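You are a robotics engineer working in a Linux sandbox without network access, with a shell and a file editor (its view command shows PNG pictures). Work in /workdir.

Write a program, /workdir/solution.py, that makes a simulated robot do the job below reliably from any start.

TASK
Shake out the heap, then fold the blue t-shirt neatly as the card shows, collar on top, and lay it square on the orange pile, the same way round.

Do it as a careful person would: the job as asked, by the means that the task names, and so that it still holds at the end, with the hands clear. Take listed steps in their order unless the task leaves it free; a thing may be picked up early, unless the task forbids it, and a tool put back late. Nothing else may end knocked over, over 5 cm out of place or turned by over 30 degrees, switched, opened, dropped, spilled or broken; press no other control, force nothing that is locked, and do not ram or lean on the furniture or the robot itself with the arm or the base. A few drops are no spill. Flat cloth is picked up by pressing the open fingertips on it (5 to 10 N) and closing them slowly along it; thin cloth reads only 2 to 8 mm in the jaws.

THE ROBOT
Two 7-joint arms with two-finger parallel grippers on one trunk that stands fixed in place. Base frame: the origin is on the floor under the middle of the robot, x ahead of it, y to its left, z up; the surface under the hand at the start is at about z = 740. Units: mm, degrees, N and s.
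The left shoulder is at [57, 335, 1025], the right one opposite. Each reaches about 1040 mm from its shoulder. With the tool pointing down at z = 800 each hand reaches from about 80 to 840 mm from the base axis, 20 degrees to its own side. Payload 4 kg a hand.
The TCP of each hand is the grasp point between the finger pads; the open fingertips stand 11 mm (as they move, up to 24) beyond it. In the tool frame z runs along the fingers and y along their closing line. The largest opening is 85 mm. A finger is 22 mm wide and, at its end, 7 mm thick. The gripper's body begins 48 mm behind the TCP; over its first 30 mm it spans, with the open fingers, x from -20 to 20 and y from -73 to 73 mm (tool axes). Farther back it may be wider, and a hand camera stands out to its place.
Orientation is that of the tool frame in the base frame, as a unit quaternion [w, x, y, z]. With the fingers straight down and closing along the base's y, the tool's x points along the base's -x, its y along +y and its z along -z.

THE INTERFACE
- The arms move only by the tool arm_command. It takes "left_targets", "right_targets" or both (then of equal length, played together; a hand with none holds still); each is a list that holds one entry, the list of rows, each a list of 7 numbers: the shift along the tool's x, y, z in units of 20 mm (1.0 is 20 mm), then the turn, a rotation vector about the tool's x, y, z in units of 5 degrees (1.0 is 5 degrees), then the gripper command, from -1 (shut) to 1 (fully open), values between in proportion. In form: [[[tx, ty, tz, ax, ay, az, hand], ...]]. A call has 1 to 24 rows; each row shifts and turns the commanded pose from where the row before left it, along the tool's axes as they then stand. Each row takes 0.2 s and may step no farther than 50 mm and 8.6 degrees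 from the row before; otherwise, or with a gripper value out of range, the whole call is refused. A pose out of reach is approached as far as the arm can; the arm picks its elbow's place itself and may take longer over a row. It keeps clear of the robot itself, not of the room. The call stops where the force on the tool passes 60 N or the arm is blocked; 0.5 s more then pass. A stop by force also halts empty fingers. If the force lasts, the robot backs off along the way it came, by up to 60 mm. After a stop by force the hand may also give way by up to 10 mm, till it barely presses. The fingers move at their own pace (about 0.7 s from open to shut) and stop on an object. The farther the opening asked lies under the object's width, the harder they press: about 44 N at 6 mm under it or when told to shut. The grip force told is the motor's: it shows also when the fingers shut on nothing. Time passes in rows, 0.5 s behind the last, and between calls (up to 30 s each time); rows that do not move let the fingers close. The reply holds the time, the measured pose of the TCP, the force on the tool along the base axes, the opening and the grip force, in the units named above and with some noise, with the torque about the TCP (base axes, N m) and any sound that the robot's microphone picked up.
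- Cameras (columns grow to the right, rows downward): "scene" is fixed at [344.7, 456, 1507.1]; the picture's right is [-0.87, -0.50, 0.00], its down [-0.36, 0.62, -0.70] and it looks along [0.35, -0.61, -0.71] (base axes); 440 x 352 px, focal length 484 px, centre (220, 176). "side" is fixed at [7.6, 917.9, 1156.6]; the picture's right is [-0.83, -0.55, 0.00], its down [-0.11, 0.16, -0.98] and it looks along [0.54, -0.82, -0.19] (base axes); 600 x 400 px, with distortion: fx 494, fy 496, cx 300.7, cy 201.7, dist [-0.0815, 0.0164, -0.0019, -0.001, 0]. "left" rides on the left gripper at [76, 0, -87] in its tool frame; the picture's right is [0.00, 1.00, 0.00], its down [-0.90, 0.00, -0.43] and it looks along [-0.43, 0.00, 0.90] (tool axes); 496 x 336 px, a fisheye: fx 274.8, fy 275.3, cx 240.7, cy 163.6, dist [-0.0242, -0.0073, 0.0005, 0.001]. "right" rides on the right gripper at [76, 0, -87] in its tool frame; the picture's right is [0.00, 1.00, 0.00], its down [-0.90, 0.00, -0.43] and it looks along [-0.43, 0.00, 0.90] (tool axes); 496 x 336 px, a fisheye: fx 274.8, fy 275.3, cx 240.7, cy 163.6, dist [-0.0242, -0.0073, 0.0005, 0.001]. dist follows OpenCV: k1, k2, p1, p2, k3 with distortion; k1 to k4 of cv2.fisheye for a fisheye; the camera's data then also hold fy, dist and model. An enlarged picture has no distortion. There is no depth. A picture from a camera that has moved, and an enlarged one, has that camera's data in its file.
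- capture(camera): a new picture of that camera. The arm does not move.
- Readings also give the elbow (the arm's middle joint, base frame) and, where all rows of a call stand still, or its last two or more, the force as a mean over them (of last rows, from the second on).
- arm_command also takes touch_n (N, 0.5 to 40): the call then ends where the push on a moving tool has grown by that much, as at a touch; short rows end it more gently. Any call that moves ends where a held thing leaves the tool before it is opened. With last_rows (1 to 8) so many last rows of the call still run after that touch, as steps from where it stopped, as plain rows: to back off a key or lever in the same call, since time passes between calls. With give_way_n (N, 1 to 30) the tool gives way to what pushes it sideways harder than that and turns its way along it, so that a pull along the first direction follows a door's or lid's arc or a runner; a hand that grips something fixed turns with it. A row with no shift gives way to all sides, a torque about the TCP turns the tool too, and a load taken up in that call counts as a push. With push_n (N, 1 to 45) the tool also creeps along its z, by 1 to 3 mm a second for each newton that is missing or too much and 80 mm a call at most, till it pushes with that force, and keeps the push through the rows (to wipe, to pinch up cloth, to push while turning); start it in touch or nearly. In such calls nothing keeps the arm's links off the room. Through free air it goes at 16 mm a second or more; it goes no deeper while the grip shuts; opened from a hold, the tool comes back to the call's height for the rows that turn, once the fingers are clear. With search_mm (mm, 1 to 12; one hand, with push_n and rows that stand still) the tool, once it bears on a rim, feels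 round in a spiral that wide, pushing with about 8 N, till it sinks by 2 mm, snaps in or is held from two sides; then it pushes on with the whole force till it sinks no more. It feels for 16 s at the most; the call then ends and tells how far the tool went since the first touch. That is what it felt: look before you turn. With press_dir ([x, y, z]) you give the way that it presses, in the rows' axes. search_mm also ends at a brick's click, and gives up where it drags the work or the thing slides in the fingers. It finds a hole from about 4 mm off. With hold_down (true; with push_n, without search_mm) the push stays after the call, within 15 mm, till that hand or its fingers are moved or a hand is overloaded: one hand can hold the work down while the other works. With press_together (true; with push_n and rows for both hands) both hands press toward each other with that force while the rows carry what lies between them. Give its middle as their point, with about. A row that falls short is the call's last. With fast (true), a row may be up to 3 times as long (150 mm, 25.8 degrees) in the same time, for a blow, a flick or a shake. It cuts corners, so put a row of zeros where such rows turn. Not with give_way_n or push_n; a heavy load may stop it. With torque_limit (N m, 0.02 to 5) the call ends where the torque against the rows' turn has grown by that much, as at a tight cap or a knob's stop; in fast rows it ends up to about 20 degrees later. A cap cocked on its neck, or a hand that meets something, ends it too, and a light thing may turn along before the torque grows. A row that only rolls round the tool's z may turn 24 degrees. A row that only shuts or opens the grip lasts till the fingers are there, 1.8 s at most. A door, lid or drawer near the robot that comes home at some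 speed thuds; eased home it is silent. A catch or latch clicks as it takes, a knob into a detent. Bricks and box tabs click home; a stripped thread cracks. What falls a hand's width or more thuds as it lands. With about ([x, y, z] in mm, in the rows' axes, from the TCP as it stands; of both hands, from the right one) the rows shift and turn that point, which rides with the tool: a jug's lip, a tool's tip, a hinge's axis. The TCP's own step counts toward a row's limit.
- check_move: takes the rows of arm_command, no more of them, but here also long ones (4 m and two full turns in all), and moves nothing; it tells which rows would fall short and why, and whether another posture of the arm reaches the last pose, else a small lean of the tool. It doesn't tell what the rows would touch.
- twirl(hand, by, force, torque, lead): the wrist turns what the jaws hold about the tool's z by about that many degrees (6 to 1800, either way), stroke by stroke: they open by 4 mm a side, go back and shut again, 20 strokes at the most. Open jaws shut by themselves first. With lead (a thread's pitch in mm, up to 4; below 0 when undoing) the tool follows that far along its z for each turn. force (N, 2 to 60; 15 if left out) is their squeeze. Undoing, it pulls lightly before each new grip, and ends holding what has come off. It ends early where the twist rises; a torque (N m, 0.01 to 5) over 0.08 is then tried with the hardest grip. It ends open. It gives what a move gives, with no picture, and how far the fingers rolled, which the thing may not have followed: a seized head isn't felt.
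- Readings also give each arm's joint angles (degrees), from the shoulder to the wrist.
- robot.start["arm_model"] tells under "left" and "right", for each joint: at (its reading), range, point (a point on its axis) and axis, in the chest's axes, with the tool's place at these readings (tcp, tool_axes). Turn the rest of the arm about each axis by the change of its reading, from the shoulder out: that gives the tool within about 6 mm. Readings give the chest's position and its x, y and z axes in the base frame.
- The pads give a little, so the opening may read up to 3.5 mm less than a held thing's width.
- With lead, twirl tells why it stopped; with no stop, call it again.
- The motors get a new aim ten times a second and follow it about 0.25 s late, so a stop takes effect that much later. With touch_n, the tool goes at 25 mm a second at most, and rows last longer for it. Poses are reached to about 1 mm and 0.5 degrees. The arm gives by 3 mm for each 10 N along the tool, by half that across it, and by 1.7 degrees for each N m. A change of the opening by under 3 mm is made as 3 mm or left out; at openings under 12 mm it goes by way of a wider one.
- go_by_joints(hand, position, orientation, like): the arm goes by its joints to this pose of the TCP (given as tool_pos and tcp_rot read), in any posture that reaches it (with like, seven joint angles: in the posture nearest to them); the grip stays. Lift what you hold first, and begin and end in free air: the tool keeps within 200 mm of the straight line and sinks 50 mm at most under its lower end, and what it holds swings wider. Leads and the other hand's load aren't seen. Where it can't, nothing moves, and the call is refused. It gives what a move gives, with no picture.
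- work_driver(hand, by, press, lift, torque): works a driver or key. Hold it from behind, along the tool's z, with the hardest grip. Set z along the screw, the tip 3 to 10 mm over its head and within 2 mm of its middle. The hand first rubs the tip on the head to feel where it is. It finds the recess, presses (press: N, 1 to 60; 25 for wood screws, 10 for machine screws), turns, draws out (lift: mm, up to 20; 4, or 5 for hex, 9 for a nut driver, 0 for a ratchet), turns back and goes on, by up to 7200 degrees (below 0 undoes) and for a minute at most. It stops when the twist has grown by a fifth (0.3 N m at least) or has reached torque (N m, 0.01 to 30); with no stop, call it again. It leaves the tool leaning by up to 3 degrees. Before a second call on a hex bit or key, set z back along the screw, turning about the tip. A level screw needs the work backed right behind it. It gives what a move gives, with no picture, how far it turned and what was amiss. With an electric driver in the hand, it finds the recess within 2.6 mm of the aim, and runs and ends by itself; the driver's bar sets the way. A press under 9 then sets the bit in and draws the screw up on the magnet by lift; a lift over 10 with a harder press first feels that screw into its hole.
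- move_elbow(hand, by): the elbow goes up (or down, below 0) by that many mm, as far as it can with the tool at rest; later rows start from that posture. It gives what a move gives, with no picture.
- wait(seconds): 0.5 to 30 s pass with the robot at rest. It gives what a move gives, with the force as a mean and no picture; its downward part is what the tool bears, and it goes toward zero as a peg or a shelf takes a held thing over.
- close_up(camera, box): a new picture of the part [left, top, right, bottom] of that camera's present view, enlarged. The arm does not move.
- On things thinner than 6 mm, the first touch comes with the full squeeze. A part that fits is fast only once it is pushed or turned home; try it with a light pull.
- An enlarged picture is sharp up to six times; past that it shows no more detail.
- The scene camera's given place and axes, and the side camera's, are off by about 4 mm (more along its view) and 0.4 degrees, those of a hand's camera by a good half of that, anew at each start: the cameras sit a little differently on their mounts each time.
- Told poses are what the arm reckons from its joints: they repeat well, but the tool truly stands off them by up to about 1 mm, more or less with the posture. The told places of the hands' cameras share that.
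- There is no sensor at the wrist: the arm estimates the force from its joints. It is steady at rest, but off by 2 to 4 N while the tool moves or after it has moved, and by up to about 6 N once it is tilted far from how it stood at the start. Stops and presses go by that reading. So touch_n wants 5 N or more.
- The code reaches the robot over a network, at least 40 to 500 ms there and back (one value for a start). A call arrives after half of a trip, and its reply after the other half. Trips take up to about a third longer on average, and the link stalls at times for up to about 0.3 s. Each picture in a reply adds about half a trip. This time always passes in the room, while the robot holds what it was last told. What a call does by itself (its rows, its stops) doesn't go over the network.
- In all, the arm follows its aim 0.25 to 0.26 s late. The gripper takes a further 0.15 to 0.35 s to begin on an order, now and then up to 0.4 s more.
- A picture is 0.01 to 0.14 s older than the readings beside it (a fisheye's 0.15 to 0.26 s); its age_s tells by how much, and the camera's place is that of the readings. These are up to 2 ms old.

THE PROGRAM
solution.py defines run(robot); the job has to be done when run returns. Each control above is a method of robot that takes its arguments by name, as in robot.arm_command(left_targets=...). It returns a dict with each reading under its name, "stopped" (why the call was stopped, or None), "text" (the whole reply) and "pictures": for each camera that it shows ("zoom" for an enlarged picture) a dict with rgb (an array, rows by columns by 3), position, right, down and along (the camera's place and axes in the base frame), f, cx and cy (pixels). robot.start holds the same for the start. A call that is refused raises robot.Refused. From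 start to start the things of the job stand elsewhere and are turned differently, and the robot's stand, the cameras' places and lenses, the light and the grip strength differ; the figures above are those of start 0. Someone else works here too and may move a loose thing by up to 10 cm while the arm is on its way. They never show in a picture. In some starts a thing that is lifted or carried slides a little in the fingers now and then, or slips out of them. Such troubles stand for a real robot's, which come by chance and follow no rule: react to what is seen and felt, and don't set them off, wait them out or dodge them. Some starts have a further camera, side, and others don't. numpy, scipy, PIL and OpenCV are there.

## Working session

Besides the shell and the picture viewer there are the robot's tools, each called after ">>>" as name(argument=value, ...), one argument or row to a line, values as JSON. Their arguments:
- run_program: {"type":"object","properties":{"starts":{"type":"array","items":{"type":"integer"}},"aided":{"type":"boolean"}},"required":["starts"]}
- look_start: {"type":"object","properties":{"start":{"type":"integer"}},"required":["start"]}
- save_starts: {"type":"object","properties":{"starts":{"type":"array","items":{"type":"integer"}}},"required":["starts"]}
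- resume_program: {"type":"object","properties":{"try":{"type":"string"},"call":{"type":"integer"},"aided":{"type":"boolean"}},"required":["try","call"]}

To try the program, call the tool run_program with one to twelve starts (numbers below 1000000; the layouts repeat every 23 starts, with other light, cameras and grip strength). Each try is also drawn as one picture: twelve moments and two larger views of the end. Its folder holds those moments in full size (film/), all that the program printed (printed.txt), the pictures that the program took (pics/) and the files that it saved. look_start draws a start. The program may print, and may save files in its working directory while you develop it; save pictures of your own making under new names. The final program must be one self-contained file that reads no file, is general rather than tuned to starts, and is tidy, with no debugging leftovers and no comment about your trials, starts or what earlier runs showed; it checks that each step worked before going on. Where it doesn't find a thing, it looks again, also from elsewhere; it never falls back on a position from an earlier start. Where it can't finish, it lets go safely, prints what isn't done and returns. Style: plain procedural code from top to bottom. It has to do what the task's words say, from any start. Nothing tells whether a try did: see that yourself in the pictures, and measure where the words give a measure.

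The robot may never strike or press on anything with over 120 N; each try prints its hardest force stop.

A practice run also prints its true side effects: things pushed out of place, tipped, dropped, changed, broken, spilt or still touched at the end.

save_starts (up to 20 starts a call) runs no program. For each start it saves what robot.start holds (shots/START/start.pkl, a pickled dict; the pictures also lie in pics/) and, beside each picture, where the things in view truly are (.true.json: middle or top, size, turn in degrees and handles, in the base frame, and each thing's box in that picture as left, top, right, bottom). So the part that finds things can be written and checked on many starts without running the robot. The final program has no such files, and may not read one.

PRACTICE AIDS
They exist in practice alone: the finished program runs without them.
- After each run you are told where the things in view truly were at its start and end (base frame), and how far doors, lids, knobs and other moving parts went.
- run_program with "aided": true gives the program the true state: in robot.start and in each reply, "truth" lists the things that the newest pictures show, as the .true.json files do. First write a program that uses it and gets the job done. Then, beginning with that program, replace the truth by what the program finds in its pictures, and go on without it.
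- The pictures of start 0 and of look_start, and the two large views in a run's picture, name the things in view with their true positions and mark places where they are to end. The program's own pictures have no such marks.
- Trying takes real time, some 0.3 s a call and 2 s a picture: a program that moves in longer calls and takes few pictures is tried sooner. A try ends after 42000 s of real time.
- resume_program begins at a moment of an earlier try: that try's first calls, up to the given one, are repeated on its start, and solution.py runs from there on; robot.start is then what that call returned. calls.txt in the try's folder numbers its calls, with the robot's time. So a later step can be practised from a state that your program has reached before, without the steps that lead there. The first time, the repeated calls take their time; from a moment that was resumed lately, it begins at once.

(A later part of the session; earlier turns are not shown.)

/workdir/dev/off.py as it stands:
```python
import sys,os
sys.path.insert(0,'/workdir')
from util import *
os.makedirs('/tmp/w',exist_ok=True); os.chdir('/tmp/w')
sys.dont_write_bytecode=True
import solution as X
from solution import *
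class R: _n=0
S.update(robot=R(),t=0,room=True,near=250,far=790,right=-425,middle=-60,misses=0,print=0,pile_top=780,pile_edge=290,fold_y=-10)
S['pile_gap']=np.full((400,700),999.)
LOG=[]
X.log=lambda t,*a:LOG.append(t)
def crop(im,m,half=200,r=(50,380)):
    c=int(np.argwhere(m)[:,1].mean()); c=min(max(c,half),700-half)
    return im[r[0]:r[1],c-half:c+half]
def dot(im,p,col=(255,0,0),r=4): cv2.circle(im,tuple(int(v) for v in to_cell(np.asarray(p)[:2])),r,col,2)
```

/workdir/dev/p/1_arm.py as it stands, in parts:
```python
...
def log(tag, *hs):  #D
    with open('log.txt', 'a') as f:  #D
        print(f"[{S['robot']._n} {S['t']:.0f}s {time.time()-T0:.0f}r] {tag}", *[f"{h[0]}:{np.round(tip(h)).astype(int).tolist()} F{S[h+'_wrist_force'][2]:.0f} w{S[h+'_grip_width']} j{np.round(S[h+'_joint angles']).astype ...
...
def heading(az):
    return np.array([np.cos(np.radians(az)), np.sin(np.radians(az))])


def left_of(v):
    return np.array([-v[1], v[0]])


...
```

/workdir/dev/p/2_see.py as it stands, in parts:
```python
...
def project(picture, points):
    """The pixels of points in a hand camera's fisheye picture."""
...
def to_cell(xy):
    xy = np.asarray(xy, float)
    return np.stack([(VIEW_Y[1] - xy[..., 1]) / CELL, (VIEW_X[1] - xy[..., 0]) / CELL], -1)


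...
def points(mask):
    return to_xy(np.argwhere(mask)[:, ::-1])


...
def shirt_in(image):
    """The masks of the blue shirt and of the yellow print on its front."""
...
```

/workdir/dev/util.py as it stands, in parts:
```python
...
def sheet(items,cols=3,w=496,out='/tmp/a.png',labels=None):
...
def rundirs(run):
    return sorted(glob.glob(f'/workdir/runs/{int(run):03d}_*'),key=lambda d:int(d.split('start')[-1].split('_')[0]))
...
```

>>> run_program(
  starts=[0,1,2,3,5,7,9,11,12,15,17,18],
  aided=true,
)

```text
start 0: the program ran to its end; ended at 305 s after 88 calls; force stops 0; side effects: none; picture: runs/018_start0/film.png
truly, at the start (base frame, mm): blue t-shirt middle [573.0, 13.0, 768.0], its own corners (two of the hem, then the upper outer ends) [[522.0, 55.0, 742.0], [513.0, -37.0, 742.0], [530.0, -74.0, 741.0], [566.0, 106.0, 741.0]], the middle of its top edge [656.0, -46.0, 742.0], 20% lying open; folded orange t-shirt middle [435.0, 391.0, 771.0], turned -94.0 degrees; folded orange t-shirt middle [445.0, 391.0, 750.0], turned -96.0 degrees
truly, at the end (base frame, mm): blue t-shirt middle [397.0, -72.0, 756.0], its own corners (two of the hem, then the upper outer ends) [[383.0, 211.0, 746.0], [460.0, -13.0, 741.0], [424.0, -277.0, 752.0], [405.0, -9.0, 741.0]], the middle of its top edge [429.0, -179.0, 768.0], 27% lying open

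start 1: the program ran to its end; ended at 352 s after 107 calls; force stops 0; side effects: none; picture: runs/018_start1/film.png
truly, at the start (base frame, mm): blue t-shirt middle [637.0, -36.0, 768.0], its own corners (two of the hem, then the upper outer ends) [[574.0, -19.0, 742.0], [604.0, -106.0, 742.0], [635.0, -132.0, 741.0], [591.0, 46.0, 741.0]], the middle of its top edge [737.0, -54.0, 742.0], 21% lying open; folded orange t-shirt middle [449.0, 394.0, 771.0], turned -89.0 degrees; folded orange t-shirt middle [459.0, 398.0, 750.0], turned -91.0 degrees
truly, at the end (base frame, mm): blue t-shirt middle [526.0, -151.0, 757.0], its own corners (two of the hem, then the upper outer ends) [[433.0, -139.0, 742.0], [542.0, 64.0, 742.0], [597.0, -92.0, 741.0], [437.0, -374.0, 741.0]], the middle of its top edge [514.0, -207.0, 747.0], 40% lying open

start 2: the program ran to its end; ended at 353 s after 117 calls; force stops 0; side effects: fair tee is still touched; picture: runs/018_start2/film.png
truly, at the start (base frame, mm): blue t-shirt middle [607.0, -13.0, 768.0], its own corners (two of the hem, then the upper outer ends) [[548.0, 16.0, 742.0], [561.0, -75.0, 742.0], [585.0, -107.0, 741.0], [579.0, 76.0, 741.0]], the middle of its top edge [701.0, -52.0, 742.0], 21% lying open; folded orange t-shirt middle [400.0, 344.0, 771.0], turned -89.0 degrees; folded orange t-shirt middle [410.0, 348.0, 750.0], turned -91.0 degrees; folding card middle [829.0, 101.0, 873.0], turned -85.0 degrees
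truly, at the end (base frame, mm): blue t-shirt middle [446.0, -199.0, 752.0], its own corners (two of the hem, then the upper outer ends) [[400.0, -413.0, 768.0], [569.0, -263.0, 748.0], [463.0, 21.0, 747.0], [437.0, -128.0, 775.0]], the middle of its top edge [464.0, -104.0, 749.0], 45% lying open

start 3: the program ran to its end; ended at 366 s after 131 calls; force stops 0; side effects: none; picture: runs/018_start3/film.png
truly, at the start (base frame, mm): blue t-shirt middle [616.0, -102.0, 768.0], its own corners (two of the hem, then the upper outer ends) [[551.0, -108.0, 742.0], [608.0, -179.0, 742.0], [646.0, -194.0, 741.0], [546.0, -41.0, 741.0]], the middle of its top edge [717.0, -86.0, 742.0], 20% lying open; folded orange t-shirt middle [491.0, 294.0, 771.0], turned -94.0 degrees; folded orange t-shirt middle [501.0, 293.0, 750.0], turned -97.0 degrees
truly, at the end (base frame, mm): blue t-shirt middle [567.0, -93.0, 748.0], its own corners (two of the hem, then the upper outer ends) [[677.0, 13.0, 775.0], [677.0, -205.0, 769.0], [500.0, -233.0, 741.0], [509.0, 48.0, 745.0]], the middle of its top edge [390.0, -95.0, 742.0], 66% lying open

start 5: the program ran to its end; ended at 346 s after 119 calls; force stops 0; side effects: fair tee is still touched; picture: runs/018_start5/film.png
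truly, at the start (base frame, mm): blue t-shirt middle [612.0, -11.0, 768.0], its own corners (two of the hem, then the upper outer ends) [[556.0, 23.0, 742.0], [560.0, -69.0, 742.0], [582.0, -103.0, 741.0], [591.0, 80.0, 741.0]], the middle of its top edge [702.0, -58.0, 742.0], 20% lying open; folded orange t-shirt middle [453.0, 393.0, 771.0], turned -103.0 degrees; folded orange t-shirt middle [463.0, 392.0, 750.0], turned -105.0 degrees
truly, at the end (base frame, mm): blue t-shirt middle [477.0, -132.0, 755.0], its own corners (two of the hem, then the upper outer ends) [[563.0, -142.0, 742.0], [452.0, -355.0, 768.0], [510.0, -71.0, 765.0], [442.0, 91.0, 751.0]], the middle of its top edge [567.0, -19.0, 760.0], 41% lying open

start 7: the program ran to its end; ended at 296 s after 89 calls; force stops 0; side effects: none; picture: runs/018_start7/film.png
truly, at the start (base frame, mm): blue t-shirt middle [589.0, -161.0, 768.0], its own corners (two of the hem, then the upper outer ends) [[524.0, -150.0, 742.0], [563.0, -234.0, 742.0], [596.0, -257.0, 741.0], [535.0, -84.0, 741.0]], the middle of its top edge [690.0, -169.0, 742.0], 20% lying open; folded orange t-shirt middle [442.0, 292.0, 771.0], turned -81.0 degrees; folded orange t-shirt middle [454.0, 303.0, 750.0], turned -84.0 degrees; folding card middle [827.0, -29.0, 873.0], turned -92.0 degrees
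truly, at the end (base frame, mm): blue t-shirt middle [356.0, -228.0, 755.0], its own corners (two of the hem, then the upper outer ends) [[314.0, 43.0, 749.0], [461.0, -182.0, 747.0], [326.0, -454.0, 763.0], [481.0, -172.0, 741.0]], the middle of its top edge [313.0, -302.0, 770.0], 28% lying open

start 9: the program ran to its end; ended at 371 s after 139 calls; force stops 0; side effects: none; picture: runs/018_start9/film.png
truly, at the start (base frame, mm): blue t-shirt middle [598.0, -23.0, 768.0], its own corners (two of the hem, then the upper outer ends) [[547.0, 19.0, 742.0], [538.0, -73.0, 742.0], [555.0, -110.0, 741.0], [590.0, 70.0, 741.0]], the middle of its top edge [681.0, -82.0, 742.0], 21% lying open; folded orange t-shirt middle [418.0, 342.0, 771.0], turned -81.0 degrees; folded orange t-shirt middle [429.0, 353.0, 750.0], turned -84.0 degrees
truly, at the end (base frame, mm): blue t-shirt middle [556.0, -42.0, 748.0], its own corners (two of the hem, then the upper outer ends) [[667.0, 56.0, 770.0], [677.0, -155.0, 772.0], [489.0, -182.0, 746.0], [505.0, 91.0, 742.0]], the middle of its top edge [382.0, -35.0, 743.0], 68% lying open

start 11: the program ran to its end; ended at 360 s after 129 calls; force stops 0; side effects: none; picture: runs/018_start11/film.png
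truly, at the start (base frame, mm): blue t-shirt middle [617.0, -69.0, 768.0], its own corners (two of the hem, then the upper outer ends) [[559.0, -38.0, 742.0], [569.0, -130.0, 742.0], [594.0, -162.0, 741.0], [591.0, 21.0, 741.0]], the middle of its top edge [711.0, -109.0, 742.0], 20% lying open; folded orange t-shirt middle [494.0, 394.0, 771.0], turned -85.0 degrees; folded orange t-shirt middle [506.0, 401.0, 750.0], turned -88.0 degrees
truly, at the end (base frame, mm): blue t-shirt middle [564.0, 5.0, 746.0], its own corners (two of the hem, then the upper outer ends) [[746.0, -112.0, 747.0], [737.0, 121.0, 748.0], [451.0, 150.0, 741.0], [520.0, -144.0, 741.0]], the middle of its top edge [377.0, -8.0, 742.0], 76% lying open

start 12: the program ran to its end; ended at 386 s after 137 calls; force stops 1, the hardest at 60 N; side effects: none; picture: runs/018_start12/film.png
truly, at the start (base frame, mm): blue t-shirt middle [620.0, -48.0, 768.0], its own corners (two of the hem, then the upper outer ends) [[570.0, -5.0, 742.0], [559.0, -96.0, 742.0], [576.0, -134.0, 741.0], [614.0, 45.0, 741.0]], the middle of its top edge [702.0, -108.0, 742.0], 20% lying open; folded orange t-shirt middle [481.0, 396.0, 771.0], turned -109.0 degrees; folded orange t-shirt middle [490.0, 399.0, 750.0], turned -112.0 degrees
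truly, at the end (base frame, mm): blue t-shirt middle [471.0, -184.0, 757.0], its own corners (two of the hem, then the upper outer ends) [[440.0, -212.0, 742.0], [437.0, -411.0, 762.0], [468.0, -125.0, 791.0], [509.0, -108.0, 745.0]], the middle of its top edge [449.0, -2.0, 764.0], 31% lying open

start 15: the program ran to its end; ended at 363 s after 128 calls; force stops 0; side effects: none; picture: runs/018_start15/film.png
truly, at the start (base frame, mm): blue t-shirt middle [632.0, -79.0, 768.0], its own corners (two of the hem, then the upper outer ends) [[576.0, -44.0, 742.0], [579.0, -136.0, 742.0], [601.0, -171.0, 741.0], [612.0, 12.0, 741.0]], the middle of its top edge [722.0, -126.0, 742.0], 20% lying open; folded orange t-shirt middle [408.0, 394.0, 771.0], turned -90.0 degrees; folded orange t-shirt middle [418.0, 397.0, 750.0], turned -93.0 degrees
truly, at the end (base frame, mm): blue t-shirt middle [578.0, 5.0, 748.0], its own corners (two of the hem, then the upper outer ends) [[660.0, 96.0, 766.0], [686.0, -104.0, 770.0], [516.0, -174.0, 741.0], [531.0, 141.0, 741.0]], the middle of its top edge [407.0, 15.0, 742.0], 67% lying open

start 17: the program ran to its end; ended at 371 s after 123 calls; force stops 0; side effects: none; picture: runs/018_start17/film.png
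truly, at the start (base frame, mm): blue t-shirt middle [586.0, -188.0, 768.0], its own corners (two of the hem, then the upper outer ends) [[527.0, -160.0, 742.0], [541.0, -251.0, 742.0], [566.0, -283.0, 741.0], [556.0, -100.0, 741.0]], the middle of its top edge [681.0, -224.0, 742.0], 20% lying open; folded orange t-shirt middle [482.0, 194.0, 771.0], turned -94.0 degrees; folded orange t-shirt middle [492.0, 194.0, 750.0], turned -96.0 degrees
truly, at the end (base frame, mm): blue t-shirt middle [565.0, -197.0, 747.0], its own corners (two of the hem, then the upper outer ends) [[694.0, -59.0, 768.0], [697.0, -300.0, 753.0], [508.0, -333.0, 741.0], [512.0, -34.0, 741.0]], the middle of its top edge [386.0, -199.0, 744.0], 73% lying open

start 18: the program ran to its end; ended at 369 s after 130 calls; force stops 0; side effects: none; picture: runs/018_start18/film.png
truly, at the start (base frame, mm): blue t-shirt middle [555.0, -72.0, 768.0], its own corners (two of the hem, then the upper outer ends) [[504.0, -30.0, 742.0], [495.0, -122.0, 742.0], [512.0, -159.0, 741.0], [548.0, 21.0, 741.0]], the middle of its top edge [638.0, -131.0, 742.0], 20% lying open; folded orange t-shirt middle [381.0, 392.0, 771.0], turned -73.0 degrees; folded orange t-shirt middle [390.0, 404.0, 750.0], turned -76.0 degrees; folding card middle [820.0, 93.0, 873.0], turned -91.0 degrees
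truly, at the end (base frame, mm): blue t-shirt middle [526.0, 4.0, 750.0], its own corners (two of the hem, then the upper outer ends) [[625.0, 79.0, 768.0], [639.0, -150.0, 768.0], [447.0, -173.0, 741.0], [501.0, 132.0, 741.0]], the middle of its top edge [371.0, 20.0, 742.0], 62% lying open
```

```bash
cd /workdir/dev; cat > strip.py <<'E'
from util import *
def strips(run,starts=None,n=14,w=130,skip=(),half=190,first=0,out='/tmp/a.png'):
    L=[];N=[]
    for d in rundirs(run):
        s=int(d.split('start')[-1].split('_')[0])
        if starts and s not in starts: continue
        mid=[float(l.split('middle ')[1].split()[0]) for l in open(d+'/log.txt') if 'survey near' in l]
        c=int((640-(mid[0] if mid else -80)-30)/2)
        fs=[f for f in sorted(glob.glob(d+'/v*.png')) if not any(k in f for k in ('survey',)+tuple(skip))][first:first+n]
        for k in range(n):
            if k<len(fs):
                cc=c if 'end' not in fs[k] else 150
                L.append(np.array(Image.open(fs[k]).convert('RGB'))[50:370,max(cc-half,0):max(cc-half,0)+2*half]);N.append(f'{s} '+os.path.basename(fs[k])[1:-4])
            else: L.append(np.zeros((320,2*half,3),np.uint8));N.append('')
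    sheet(L,cols=n,w=w,labels=N,out=out)
E
rm -f /tmp/a.png; python3 - <<'E'
from strip import *
strips(18,n=13,w=150)
E
cut -c1-200 ../runs/018_start11/log.txt | sed 's/ j\[[^]]*\]//g' | head -70
```

```text
[2 9s 7r] home l:[450,190,1268] F1 w85.3
[3 18s 14r] home r:[450,-190,1267] F-2 w85.3
[8 21s 20r] survey near 258.0 right -426.0 far 807.8 middle -57 fold_y 0
[10 29s 27r] STOP stopped in row 9 (left hand): the force on the tool changed by as much as was asked; the commanded pose now lies on the row's line, as far along as th l:[493,411,781] F-0 w30.3 j[-9,
[10 29s 27r] felt l:[493,411,781] F-0 w30.3
[12 32s 31r] pile {'middle': array([496.37072435, 397.83674799]), 'az': np.float64(5.291620615866918), 'length': np.float64(218.56480458353826), 'width': np.float64(179.17219531001163)} [119. 130. 144
[15 35s 35r] truth [[559,-38,742],[569,-130,742],[594,-162,741],[591,21,741],[711,-109,742]] 0.2 top813.0
[16 42s 109r] pinch r:[720,-107,743] F4 w3.7
[18 51s 242r] hang r:[600,223,1310] F0 w3.1
[23 62s 356r] truth [[510,-19,748],[469,-76,742],[469,-229,756],[493,-156,770],[432,-376,773]] 0.34 top801.0
[24 74s 485r] pinch r:[508,-30,743] F6 w7.1
[26 83s 586r] hang r:[600,223,1310] F-0 w3.7
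[29 91s 698r] truth [[452,-357,781],[453,-146,772],[551,57,743],[555,-177,741],[507,-20,741]] 0.37 top810.0
[30 98s 798r] pinch l:[551,46,742] F5 w3.1
[32 105s 915r] STOP stopped in row 4 (right hand): the force on the tool changed by as much as was asked; the commanded pose now lies on the row's line, as far along as t l:[734,194,1151] F-2 w2.7 j[1
[32 105s 915r] stretched l:[734,194,1151] F-2 w2.7 r:[736,-317,1150] F-2 w3.7
[34 109s 988r] laid l:[373,183,750] F0 w2.7 r:[377,-305,749] F5 w3.7
[38 117s 1048r] truth [[361,-303,775],[503,-133,745],[361,163,752],[587,-195,746],[533,45,742]] 0.58 top775.0
[38 117s 1048r] hem misfit 13.0 az 12.0
[39 125s 1140r] pinch l:[369,145,742] F11 w3.1 r:[582,-180,743] F7 w3.7
[41 132s 1291r] STOP stopped in row 4 (left hand): the force on the tool changed by as much as was asked; the commanded pose now lies on the row's line, as far along as th l:[733,181,1151] F-2 w2.7 j[
[41 132s 1291r] stretched l:[733,181,1151] F-2 w2.7 r:[734,-301,1150] F-2 w3.7
[43 136s 1364r] laid l:[400,168,749] F-1 w2.7 r:[397,-292,751] F1 w3.7
[47 145s 1403r] truth [[603,-235,742],[598,61,743],[406,160,743],[401,-304,748],[445,-72,746]] 0.6 top780.0
[47 145s 1403r] hem misfit 3.2 az 2.0
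[47 145s 1403r] measure hem=[612.0, -82.0] az=-0.0 misfit=3.0 length=265.0 hem_waves=7.0 side_waves=92.0 shoulders=[266.0, 260.0] sleeves=[-999.0, -999.0] face_up=False
[48 151s 1439r] pinch l:[588,54,742] F3 w2.0 r:[592,-218,743] F5 w3.7
[49 155s 1496r] hung l:[250,140,1181] F-0 w2.0 r:[251,-139,1179] F-1 w3.7
[52 160s 1567r] laid l:[717,140,752] F-2 w2.0 r:[715,-137,750] F-1 w3.7
[56 167s 1602r] truth [[726,-141,742],[729,145,742],[422,158,741],[431,-163,741],[305,-5,742]] 0.91 top774.0
[56 167s 1602r] hem misfit 3.1 az 0.0
[56 167s 1602r] measure hem=[734.0, 1.0] az=-0.0 misfit=3.0 length=437.0 hem_waves=7.0 side_waves=10.0 shoulders=[407.0, 400.0] sleeves=[196.0, 195.0] face_up=True
[57 173s 1649r] pinch l:[721,136,742] F6 w2.0 r:[719,-128,743] F4 w2.7
[58 179s 1733r] hung l:[647,229,1182] F-2 w2.0 r:[377,230,1180] F-2 w2.4
[61 184s 1796r] laid l:[647,-235,750] F-0 w2.0 r:[380,-235,750] F0 w2.4
[65 192s 1827r] truth [[365,-244,742],[658,-244,743],[656,65,741],[346,52,741],[489,177,742]] 0.92 top767.0
[65 192s 1827r] hem misfit 3.1 az -90.0
[65 192s 1827r] measure hem=[511.0, -247.0] az=-88.0 misfit=3.0 length=438.0 hem_waves=6.0 side_waves=12.0 shoulders=[410.0, 401.0] sleeves=[201.0, 199.0] face_up=True
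[66 198s 1858r] pinch l:[392,-236,747] F7 w4.1 r:[652,-223,743] F5 w2.0
[68 206s 1948r] hung l:[251,134,1181] F0 w3.7 r:[253,-133,1179] F-2 w2.0
[71 211s 2010r] laid l:[717,133,751] F-1 w3.7 r:[714,-132,752] F0 w2.0
[75 218s 2040r] truth [[709,140,754],[694,-138,752],[424,-185,741],[483,195,741],[364,51,747]] 0.76 top776.0
[75 218s 2040r] hem misfit 4.4 az -6.0
[75 218s 2040r] measure hem=[747.0, -1.0] az=-8.0 misfit=4.0 length=392.0 hem_waves=10.0 side_waves=54.0 shoulders=[316.0, 355.0] sleeves=[178.0, 233.0] face_up=False
[76 224s 2082r] pinch l:[744,138,747] F8 w2.4 r:[718,-123,744] F5 w2.4
[77 228s 2141r] hung l:[251,135,1180] F-2 w2.4 r:[251,-134,1180] F-1 w2.4
[80 233s 2209r] laid l:[716,136,751] F1 w2.4 r:[716,-133,752] F-1 w2.4
[84 241s 2240r] truth [[676,137,758],[700,-141,769],[477,-155,741],[440,189,742],[346,5,744]] 0.79 top775.0
[84 241s 2240r] hem misfit 3.3 az -2.0
[84 241s 2240r] measure hem=[734.0, 1.0] az=0.0 misfit=3.0 length=395.0 hem_waves=4.0 side_waves=44.0 shoulders=[348.0, 361.0] sleeves=[205.0, 174.0] face_up=False
[85 247s 2277r] pinch l:[709,132,744] F4 w2.7 r:[725,-132,744] F4 w4.4
[86 252s 2352r] hung l:[378,230,1180] F-0 w2.7 r:[649,231,1180] F-2 w4.1
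[89 258s 2423r] laid l:[377,-235,751] F1 w2.7 r:[650,-235,749] F-2 w4.1
[93 264s 2460r] truth [[366,-261,764],[656,-263,758],[702,13,741],[325,12,750],[488,82,744]] 0.72 top782.0
[93 264s 2460r] hem misfit 6.6 az -90.0
[93 264s 2460r] measure hem=[512.0, -260.0] az=-88.0 misfit=7.0 length=355.0 hem_waves=18.0 side_waves=50.0 shoulders=[315.0, 296.0] sleeves=[207.0, 184.0] face_up=True
[94 271s 2499r] pinch l:[648,-246,750] F5 w2.7 r:[380,-234,748] F19 w4.4
[96 279s 2612r] hung l:[251,137,1180] F-2 w2.7 r:[251,-137,1179] F-1 w4.1
[99 284s 2690r] laid l:[716,138,750] F-2 w2.7 r:[717,-136,752] F0 w4.1
[103 291s 2728r] truth [[747,-132,760],[734,146,752],[467,149,741],[531,-145,741],[384,-65,742]] 0.77 top771.0
[103 291s 2728r] hem misfit 5.3 az 4.0
[103 291s 2728r] measure hem=[738.0, 5.0] az=8.0 misfit=5.0 length=370.0 hem_waves=21.0 side_waves=54.0 shoulders=[340.0, 330.0] sleeves=[198.0, 172.0] face_up=True
[104 297s 2768r] pinch l:[727,131,743] F3 w3.7 r:[738,-114,745] F4 w4.4
[105 302s 2842r] hung l:[252,126,1179] F-1 w3.7 r:[251,-125,1180] F-3 w4.4
[108 307s 2918r] laid l:[714,124,750] F-1 w3.7 r:[716,-127,751] F-2 w4.4
[112 314s 2955r] truth [[731,-133,757],[732,124,750],[434,129,741],[517,-131,741],[359,-71,742]] 0.75 top779.0
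[112 314s 2955r] hem misfit 5.6 az 2.0
[112 314s 2955r] measure hem=[717.0, -4.0] az=6.0 misfit=6.0 length=373.0 hem_waves=30.0 side_waves=32.0 shoulders=[342.0, 335.0] sleeves=[194.0, 161.0] face_up=True
[113 320s 3000r] pinch l:[716,110,743] F5 w4.1 r:[698,-143,746] F10 w2.7
[114 324s 3076r] hung l:[250,131,1180] F-1 w3.7 r:[250,-129,1180] F-2 w2.7
```

View /tmp/a.png

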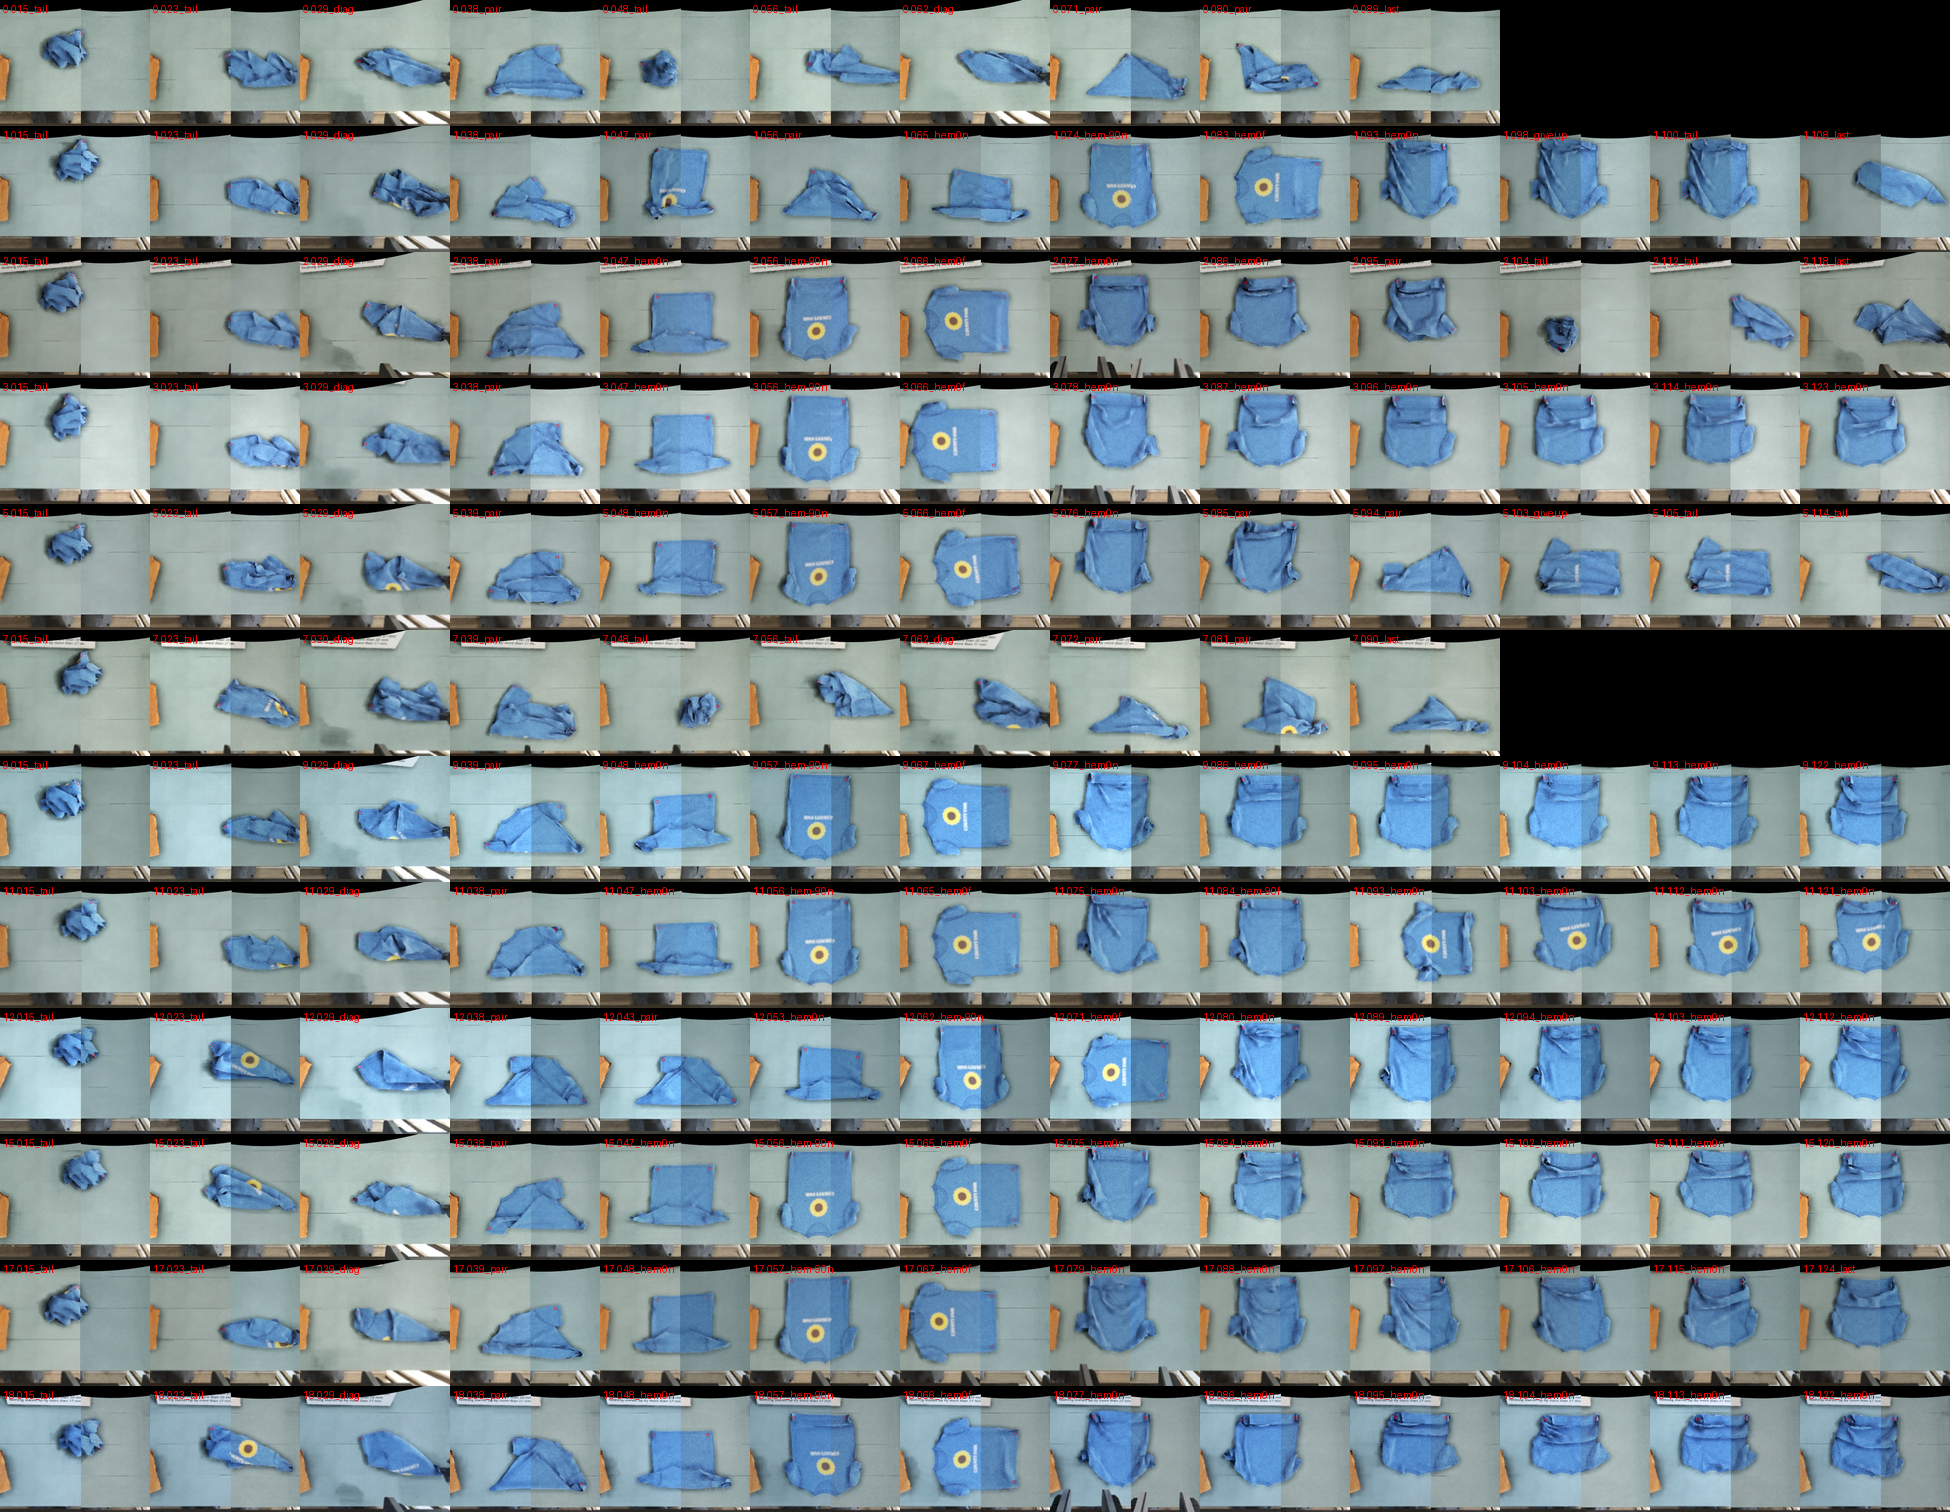

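```bash
cd /workdir/dev; ls ../runs/018_start15/pics | grep -v json | tr '\n' ' ' | cut -c1-1200; grep -n "hung\|laid" ../runs/018_start15/log.txt | cut -c1-200 | head; rm -f /tmp/a.png; python3 - <<'E'
from strip import *
L=[];N=[]
for s in (15,9):
    d=f'/workdir/runs/018_start{s}'
    sc=sorted(glob.glob(d+'/pics/*_scene.png'))[3:7]
    for f in sc: L.append(f);N.append(f'{s} '+f[-13:])
    for f in sorted(glob.glob(d+'/v*hem*.png'))[1:5]:
        L.append(np.array(Image.open(f))[50:350,170:520]);N.append(f[-16:])
sheet(L,cols=4,w=480,labels=N)
E
```

```text
000_left.png 000_right.png 000_scene.png 000_side.png 005_left.png 006_right.png 008_left.png 009_right.png 015_left.png 017_left.png 018_right.png 028_left.png 029_right.png 038_left.png 044_scene.png 049_left.png 050_right.png 056_scene.png 061_left.png 062_right.png 066_left.png 067_scene.png 072_left.png 073_right.png 077_left.png 078_scene.png 083_left.png 084_right.png 089_left.png 090_scene.png 094_left.png 095_right.png 099_left.png 100_scene.png 104_left.png 105_right.png 109_left.png 110_scene.png 114_left.png 115_right.png 119_left.png 120_scene.png 124_left.png 125_right.png 129_left.png 130_scene.png 134_left.png 135_right.png 139_left.png 140_scene.png 144_left.png 145_right.png 149_left.png 150_scene.png 154_left.png 155_right.png 
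17:[34 117s 1147r] laid l:[371,196,750] F0 w3.7 j[12,34,-15,126,24,22,30] r:[370,-314,750] F2 w3.7 j[-3,32,-8,132,17,18,27]
23:[43 148s 1540r] laid l:[395,182,749] F2 w3.1 j[12,36,-17,121,24,26,62] r:[396,-297,750] F1 w3.7 j[7,33,2,127,-2,20,-72]
28:[49 167s 1695r] hung l:[249,138,1180] F0 w3.1 j[34,-5,-9,82,-1,103,-40] r:[248,-137,1182] F0 w2.7 j[18,-5,-23,81,-2,103,-46]
29:[52 172s 1765r] laid l:[714,138,754] F2 w3.1 j[16,66,0,43,0,70,-12] r:[713,-141,750] F3 w2.7 j[12,67,-13,44,13,70,-25]
34:[58 191s 1909r] hung l:[647,229,1180] F-1 w2.4 j[4,34,-17,34,11,100,79] r:[373,228,1177] F1 w3.1 j[56,28,-9,48,6,79,-156]
35:[61 196s 1963r] laid l:[646,-234,750] F1 w2.4 j[40,72,-13,35,15,53,44] r:[374,-233,748] F2 w3.1 j[15,32,-2,130,2,15,-114]
40:[68 216s 2108r] hung l:[247,132,1179] F1 w2.7 j[61,-5,13,82,1,103,-47] r:[249,-132,1181] F-0 w2.7 j[16,-4,-26,81,-2,103,-44]
41:[71 220s 2161r] laid l:[714,132,751] F2 w2.7 j[24,68,23,43,-23,72,-6] r:[711,-132,750] F3 w2.7 j[12,68,-14,43,14,70,-25]
46:[77 238s 2281r] hung l:[247,133,1180] F1 w3.7 j[62,-5,14,82,1,103,-51] r:[247,-133,1179] F0 w4.1 j[19,-5,-24,82,-2,102,-40]
47:[80 242s 2340r] laid l:[712,132,750] F0 w3.7 j[24,67,23,44,-23,72,-10] r:[712,-131,749] F2 w4.1 j[13,68,-14,43,13,70,-20]
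```

View /tmp/a.png

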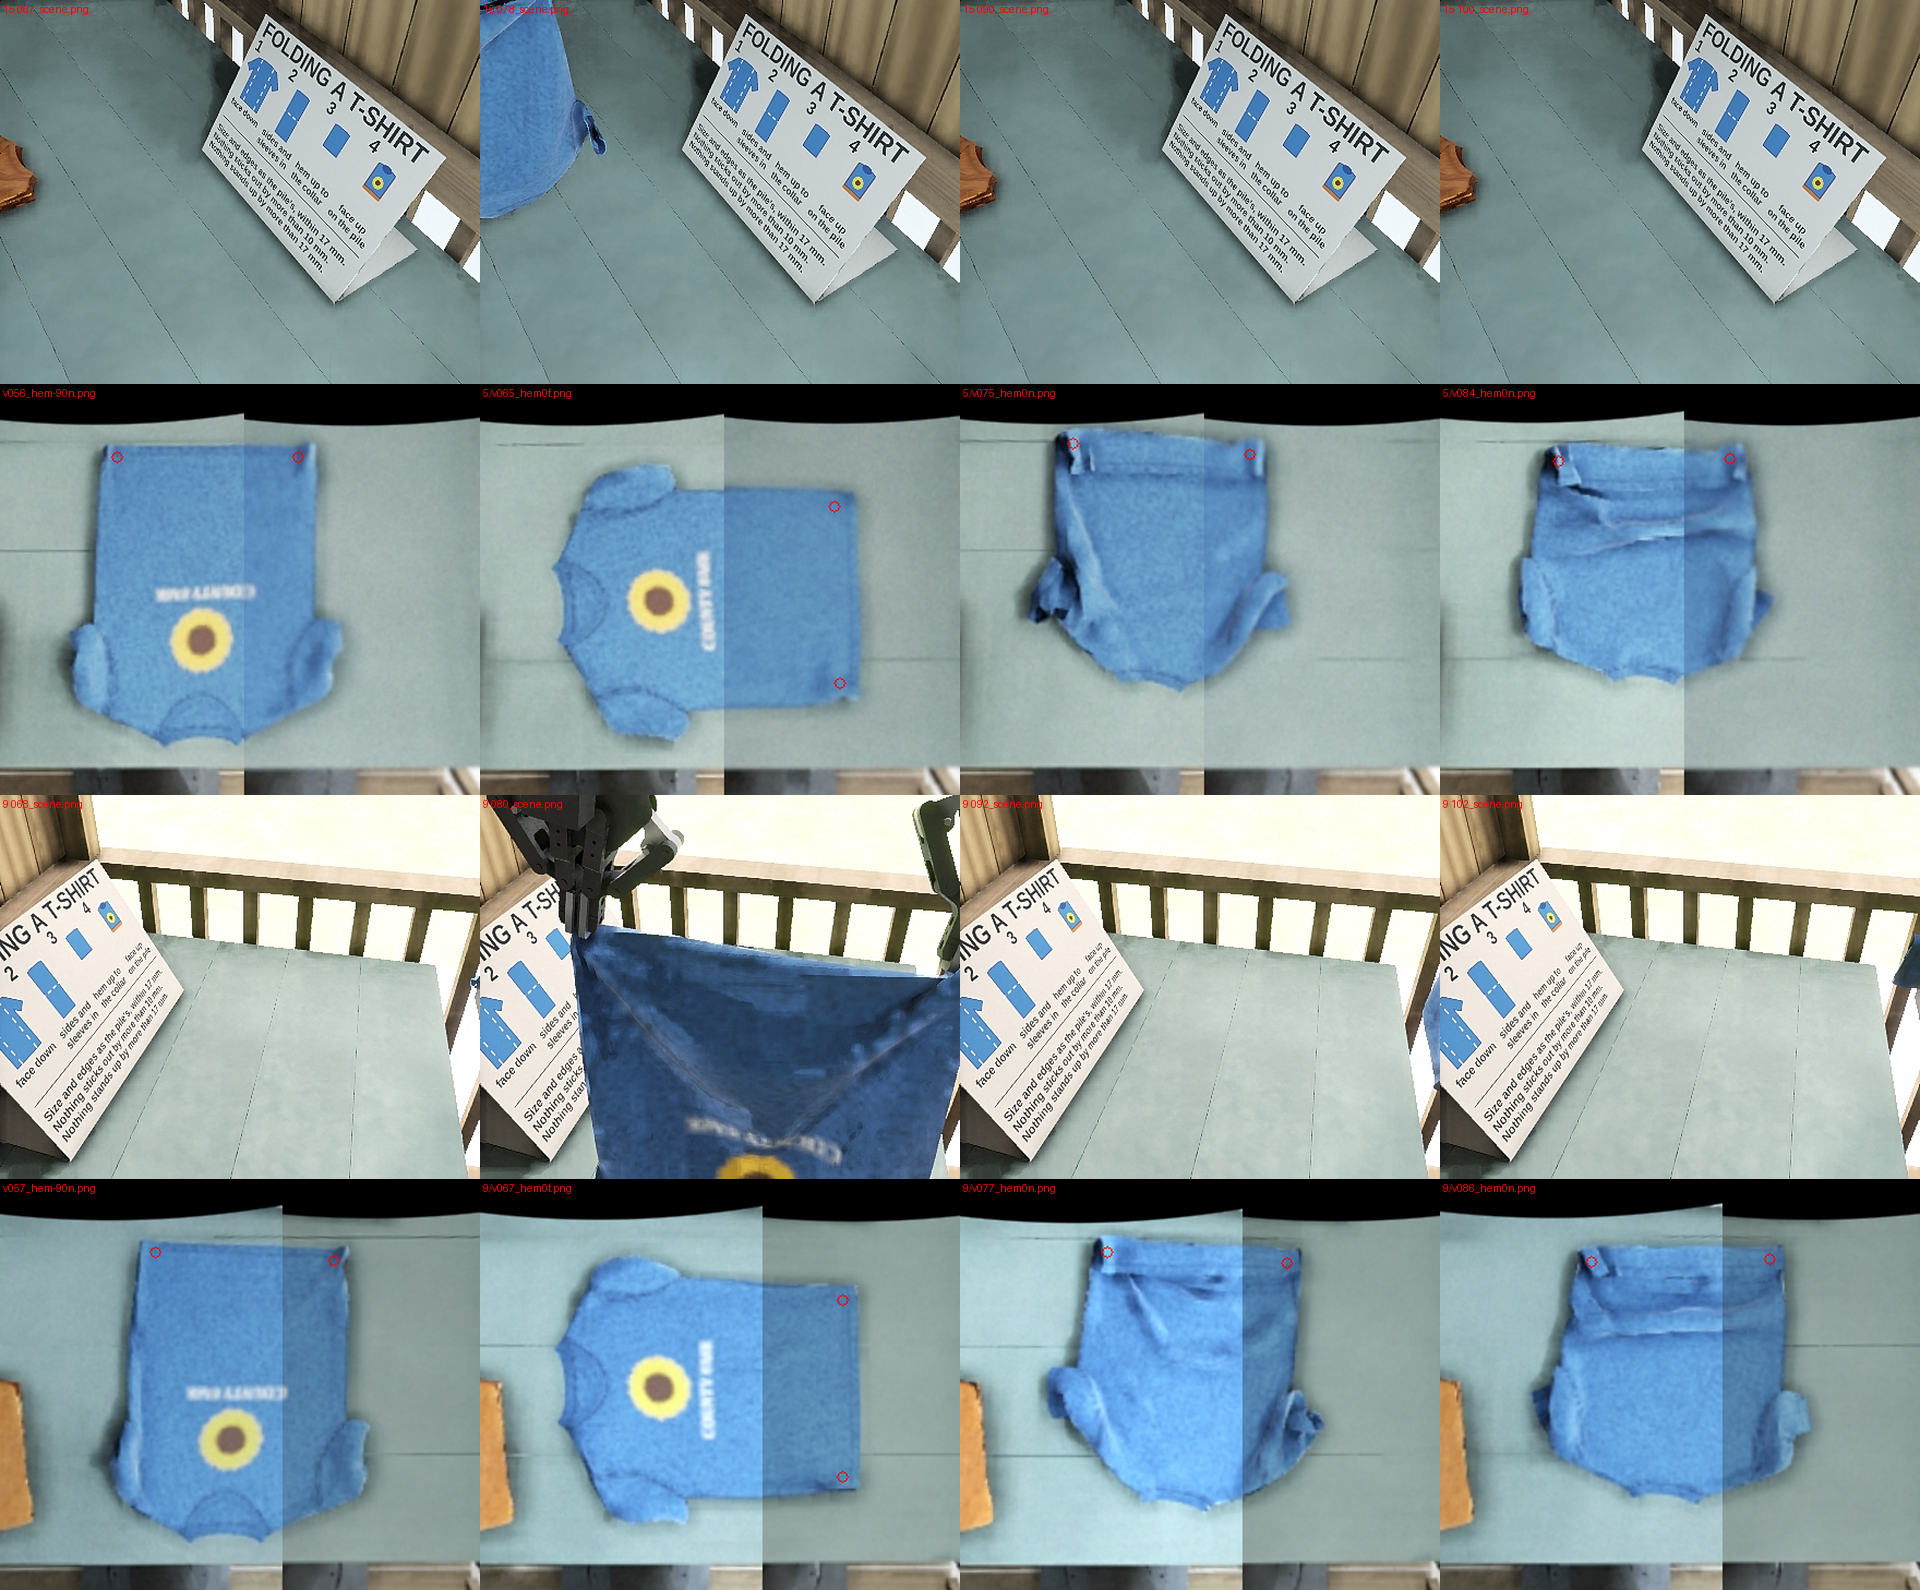

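```bash
cd /workdir/dev; rm -f /tmp/a.png; python3 - <<'E'
from off import *
L=[];N=[]
def tv(p,c,hw=(150,280),res=1.0,z=745,az=0):
    a,b=np.meshgrid(np.arange(hw[0],-hw[0],-res),np.arange(hw[1],-hw[1],-res),indexing='ij')
    xy=np.array(c)+a[...,None]*heading(az)+b[...,None]*left_of(heading(az))
    px=project(p,np.concatenate([xy,np.full_like(a,z)[...,None]],-1)).astype(np.float32)
    return cv2.remap(p['rgb'],px[...,0],px[...,1],cv2.INTER_CUBIC)
for s in (1,2,3,5,9,11,12,15,17,18):
    d=f'/workdir/runs/018_start{s}'
    for key in ('hem0n','hem-90n'):
        f=sorted(glob.glob(d+f'/v*{key}.png'))[0]; im=np.array(Image.open(f)); m=shirt_in(im)[0]
        P=points(m); x0=P[:,0].min(); c=to_cell([x0+110,np.median(P[:,1])]).astype(int)
        L.append(im[c[1]-65:c[1]+65,c[0]-145:c[0]+145]);N.append(f'{s} {key}')
sheet(L,cols=4,w=490,labels=N)
E
```

```text
(no output)
```

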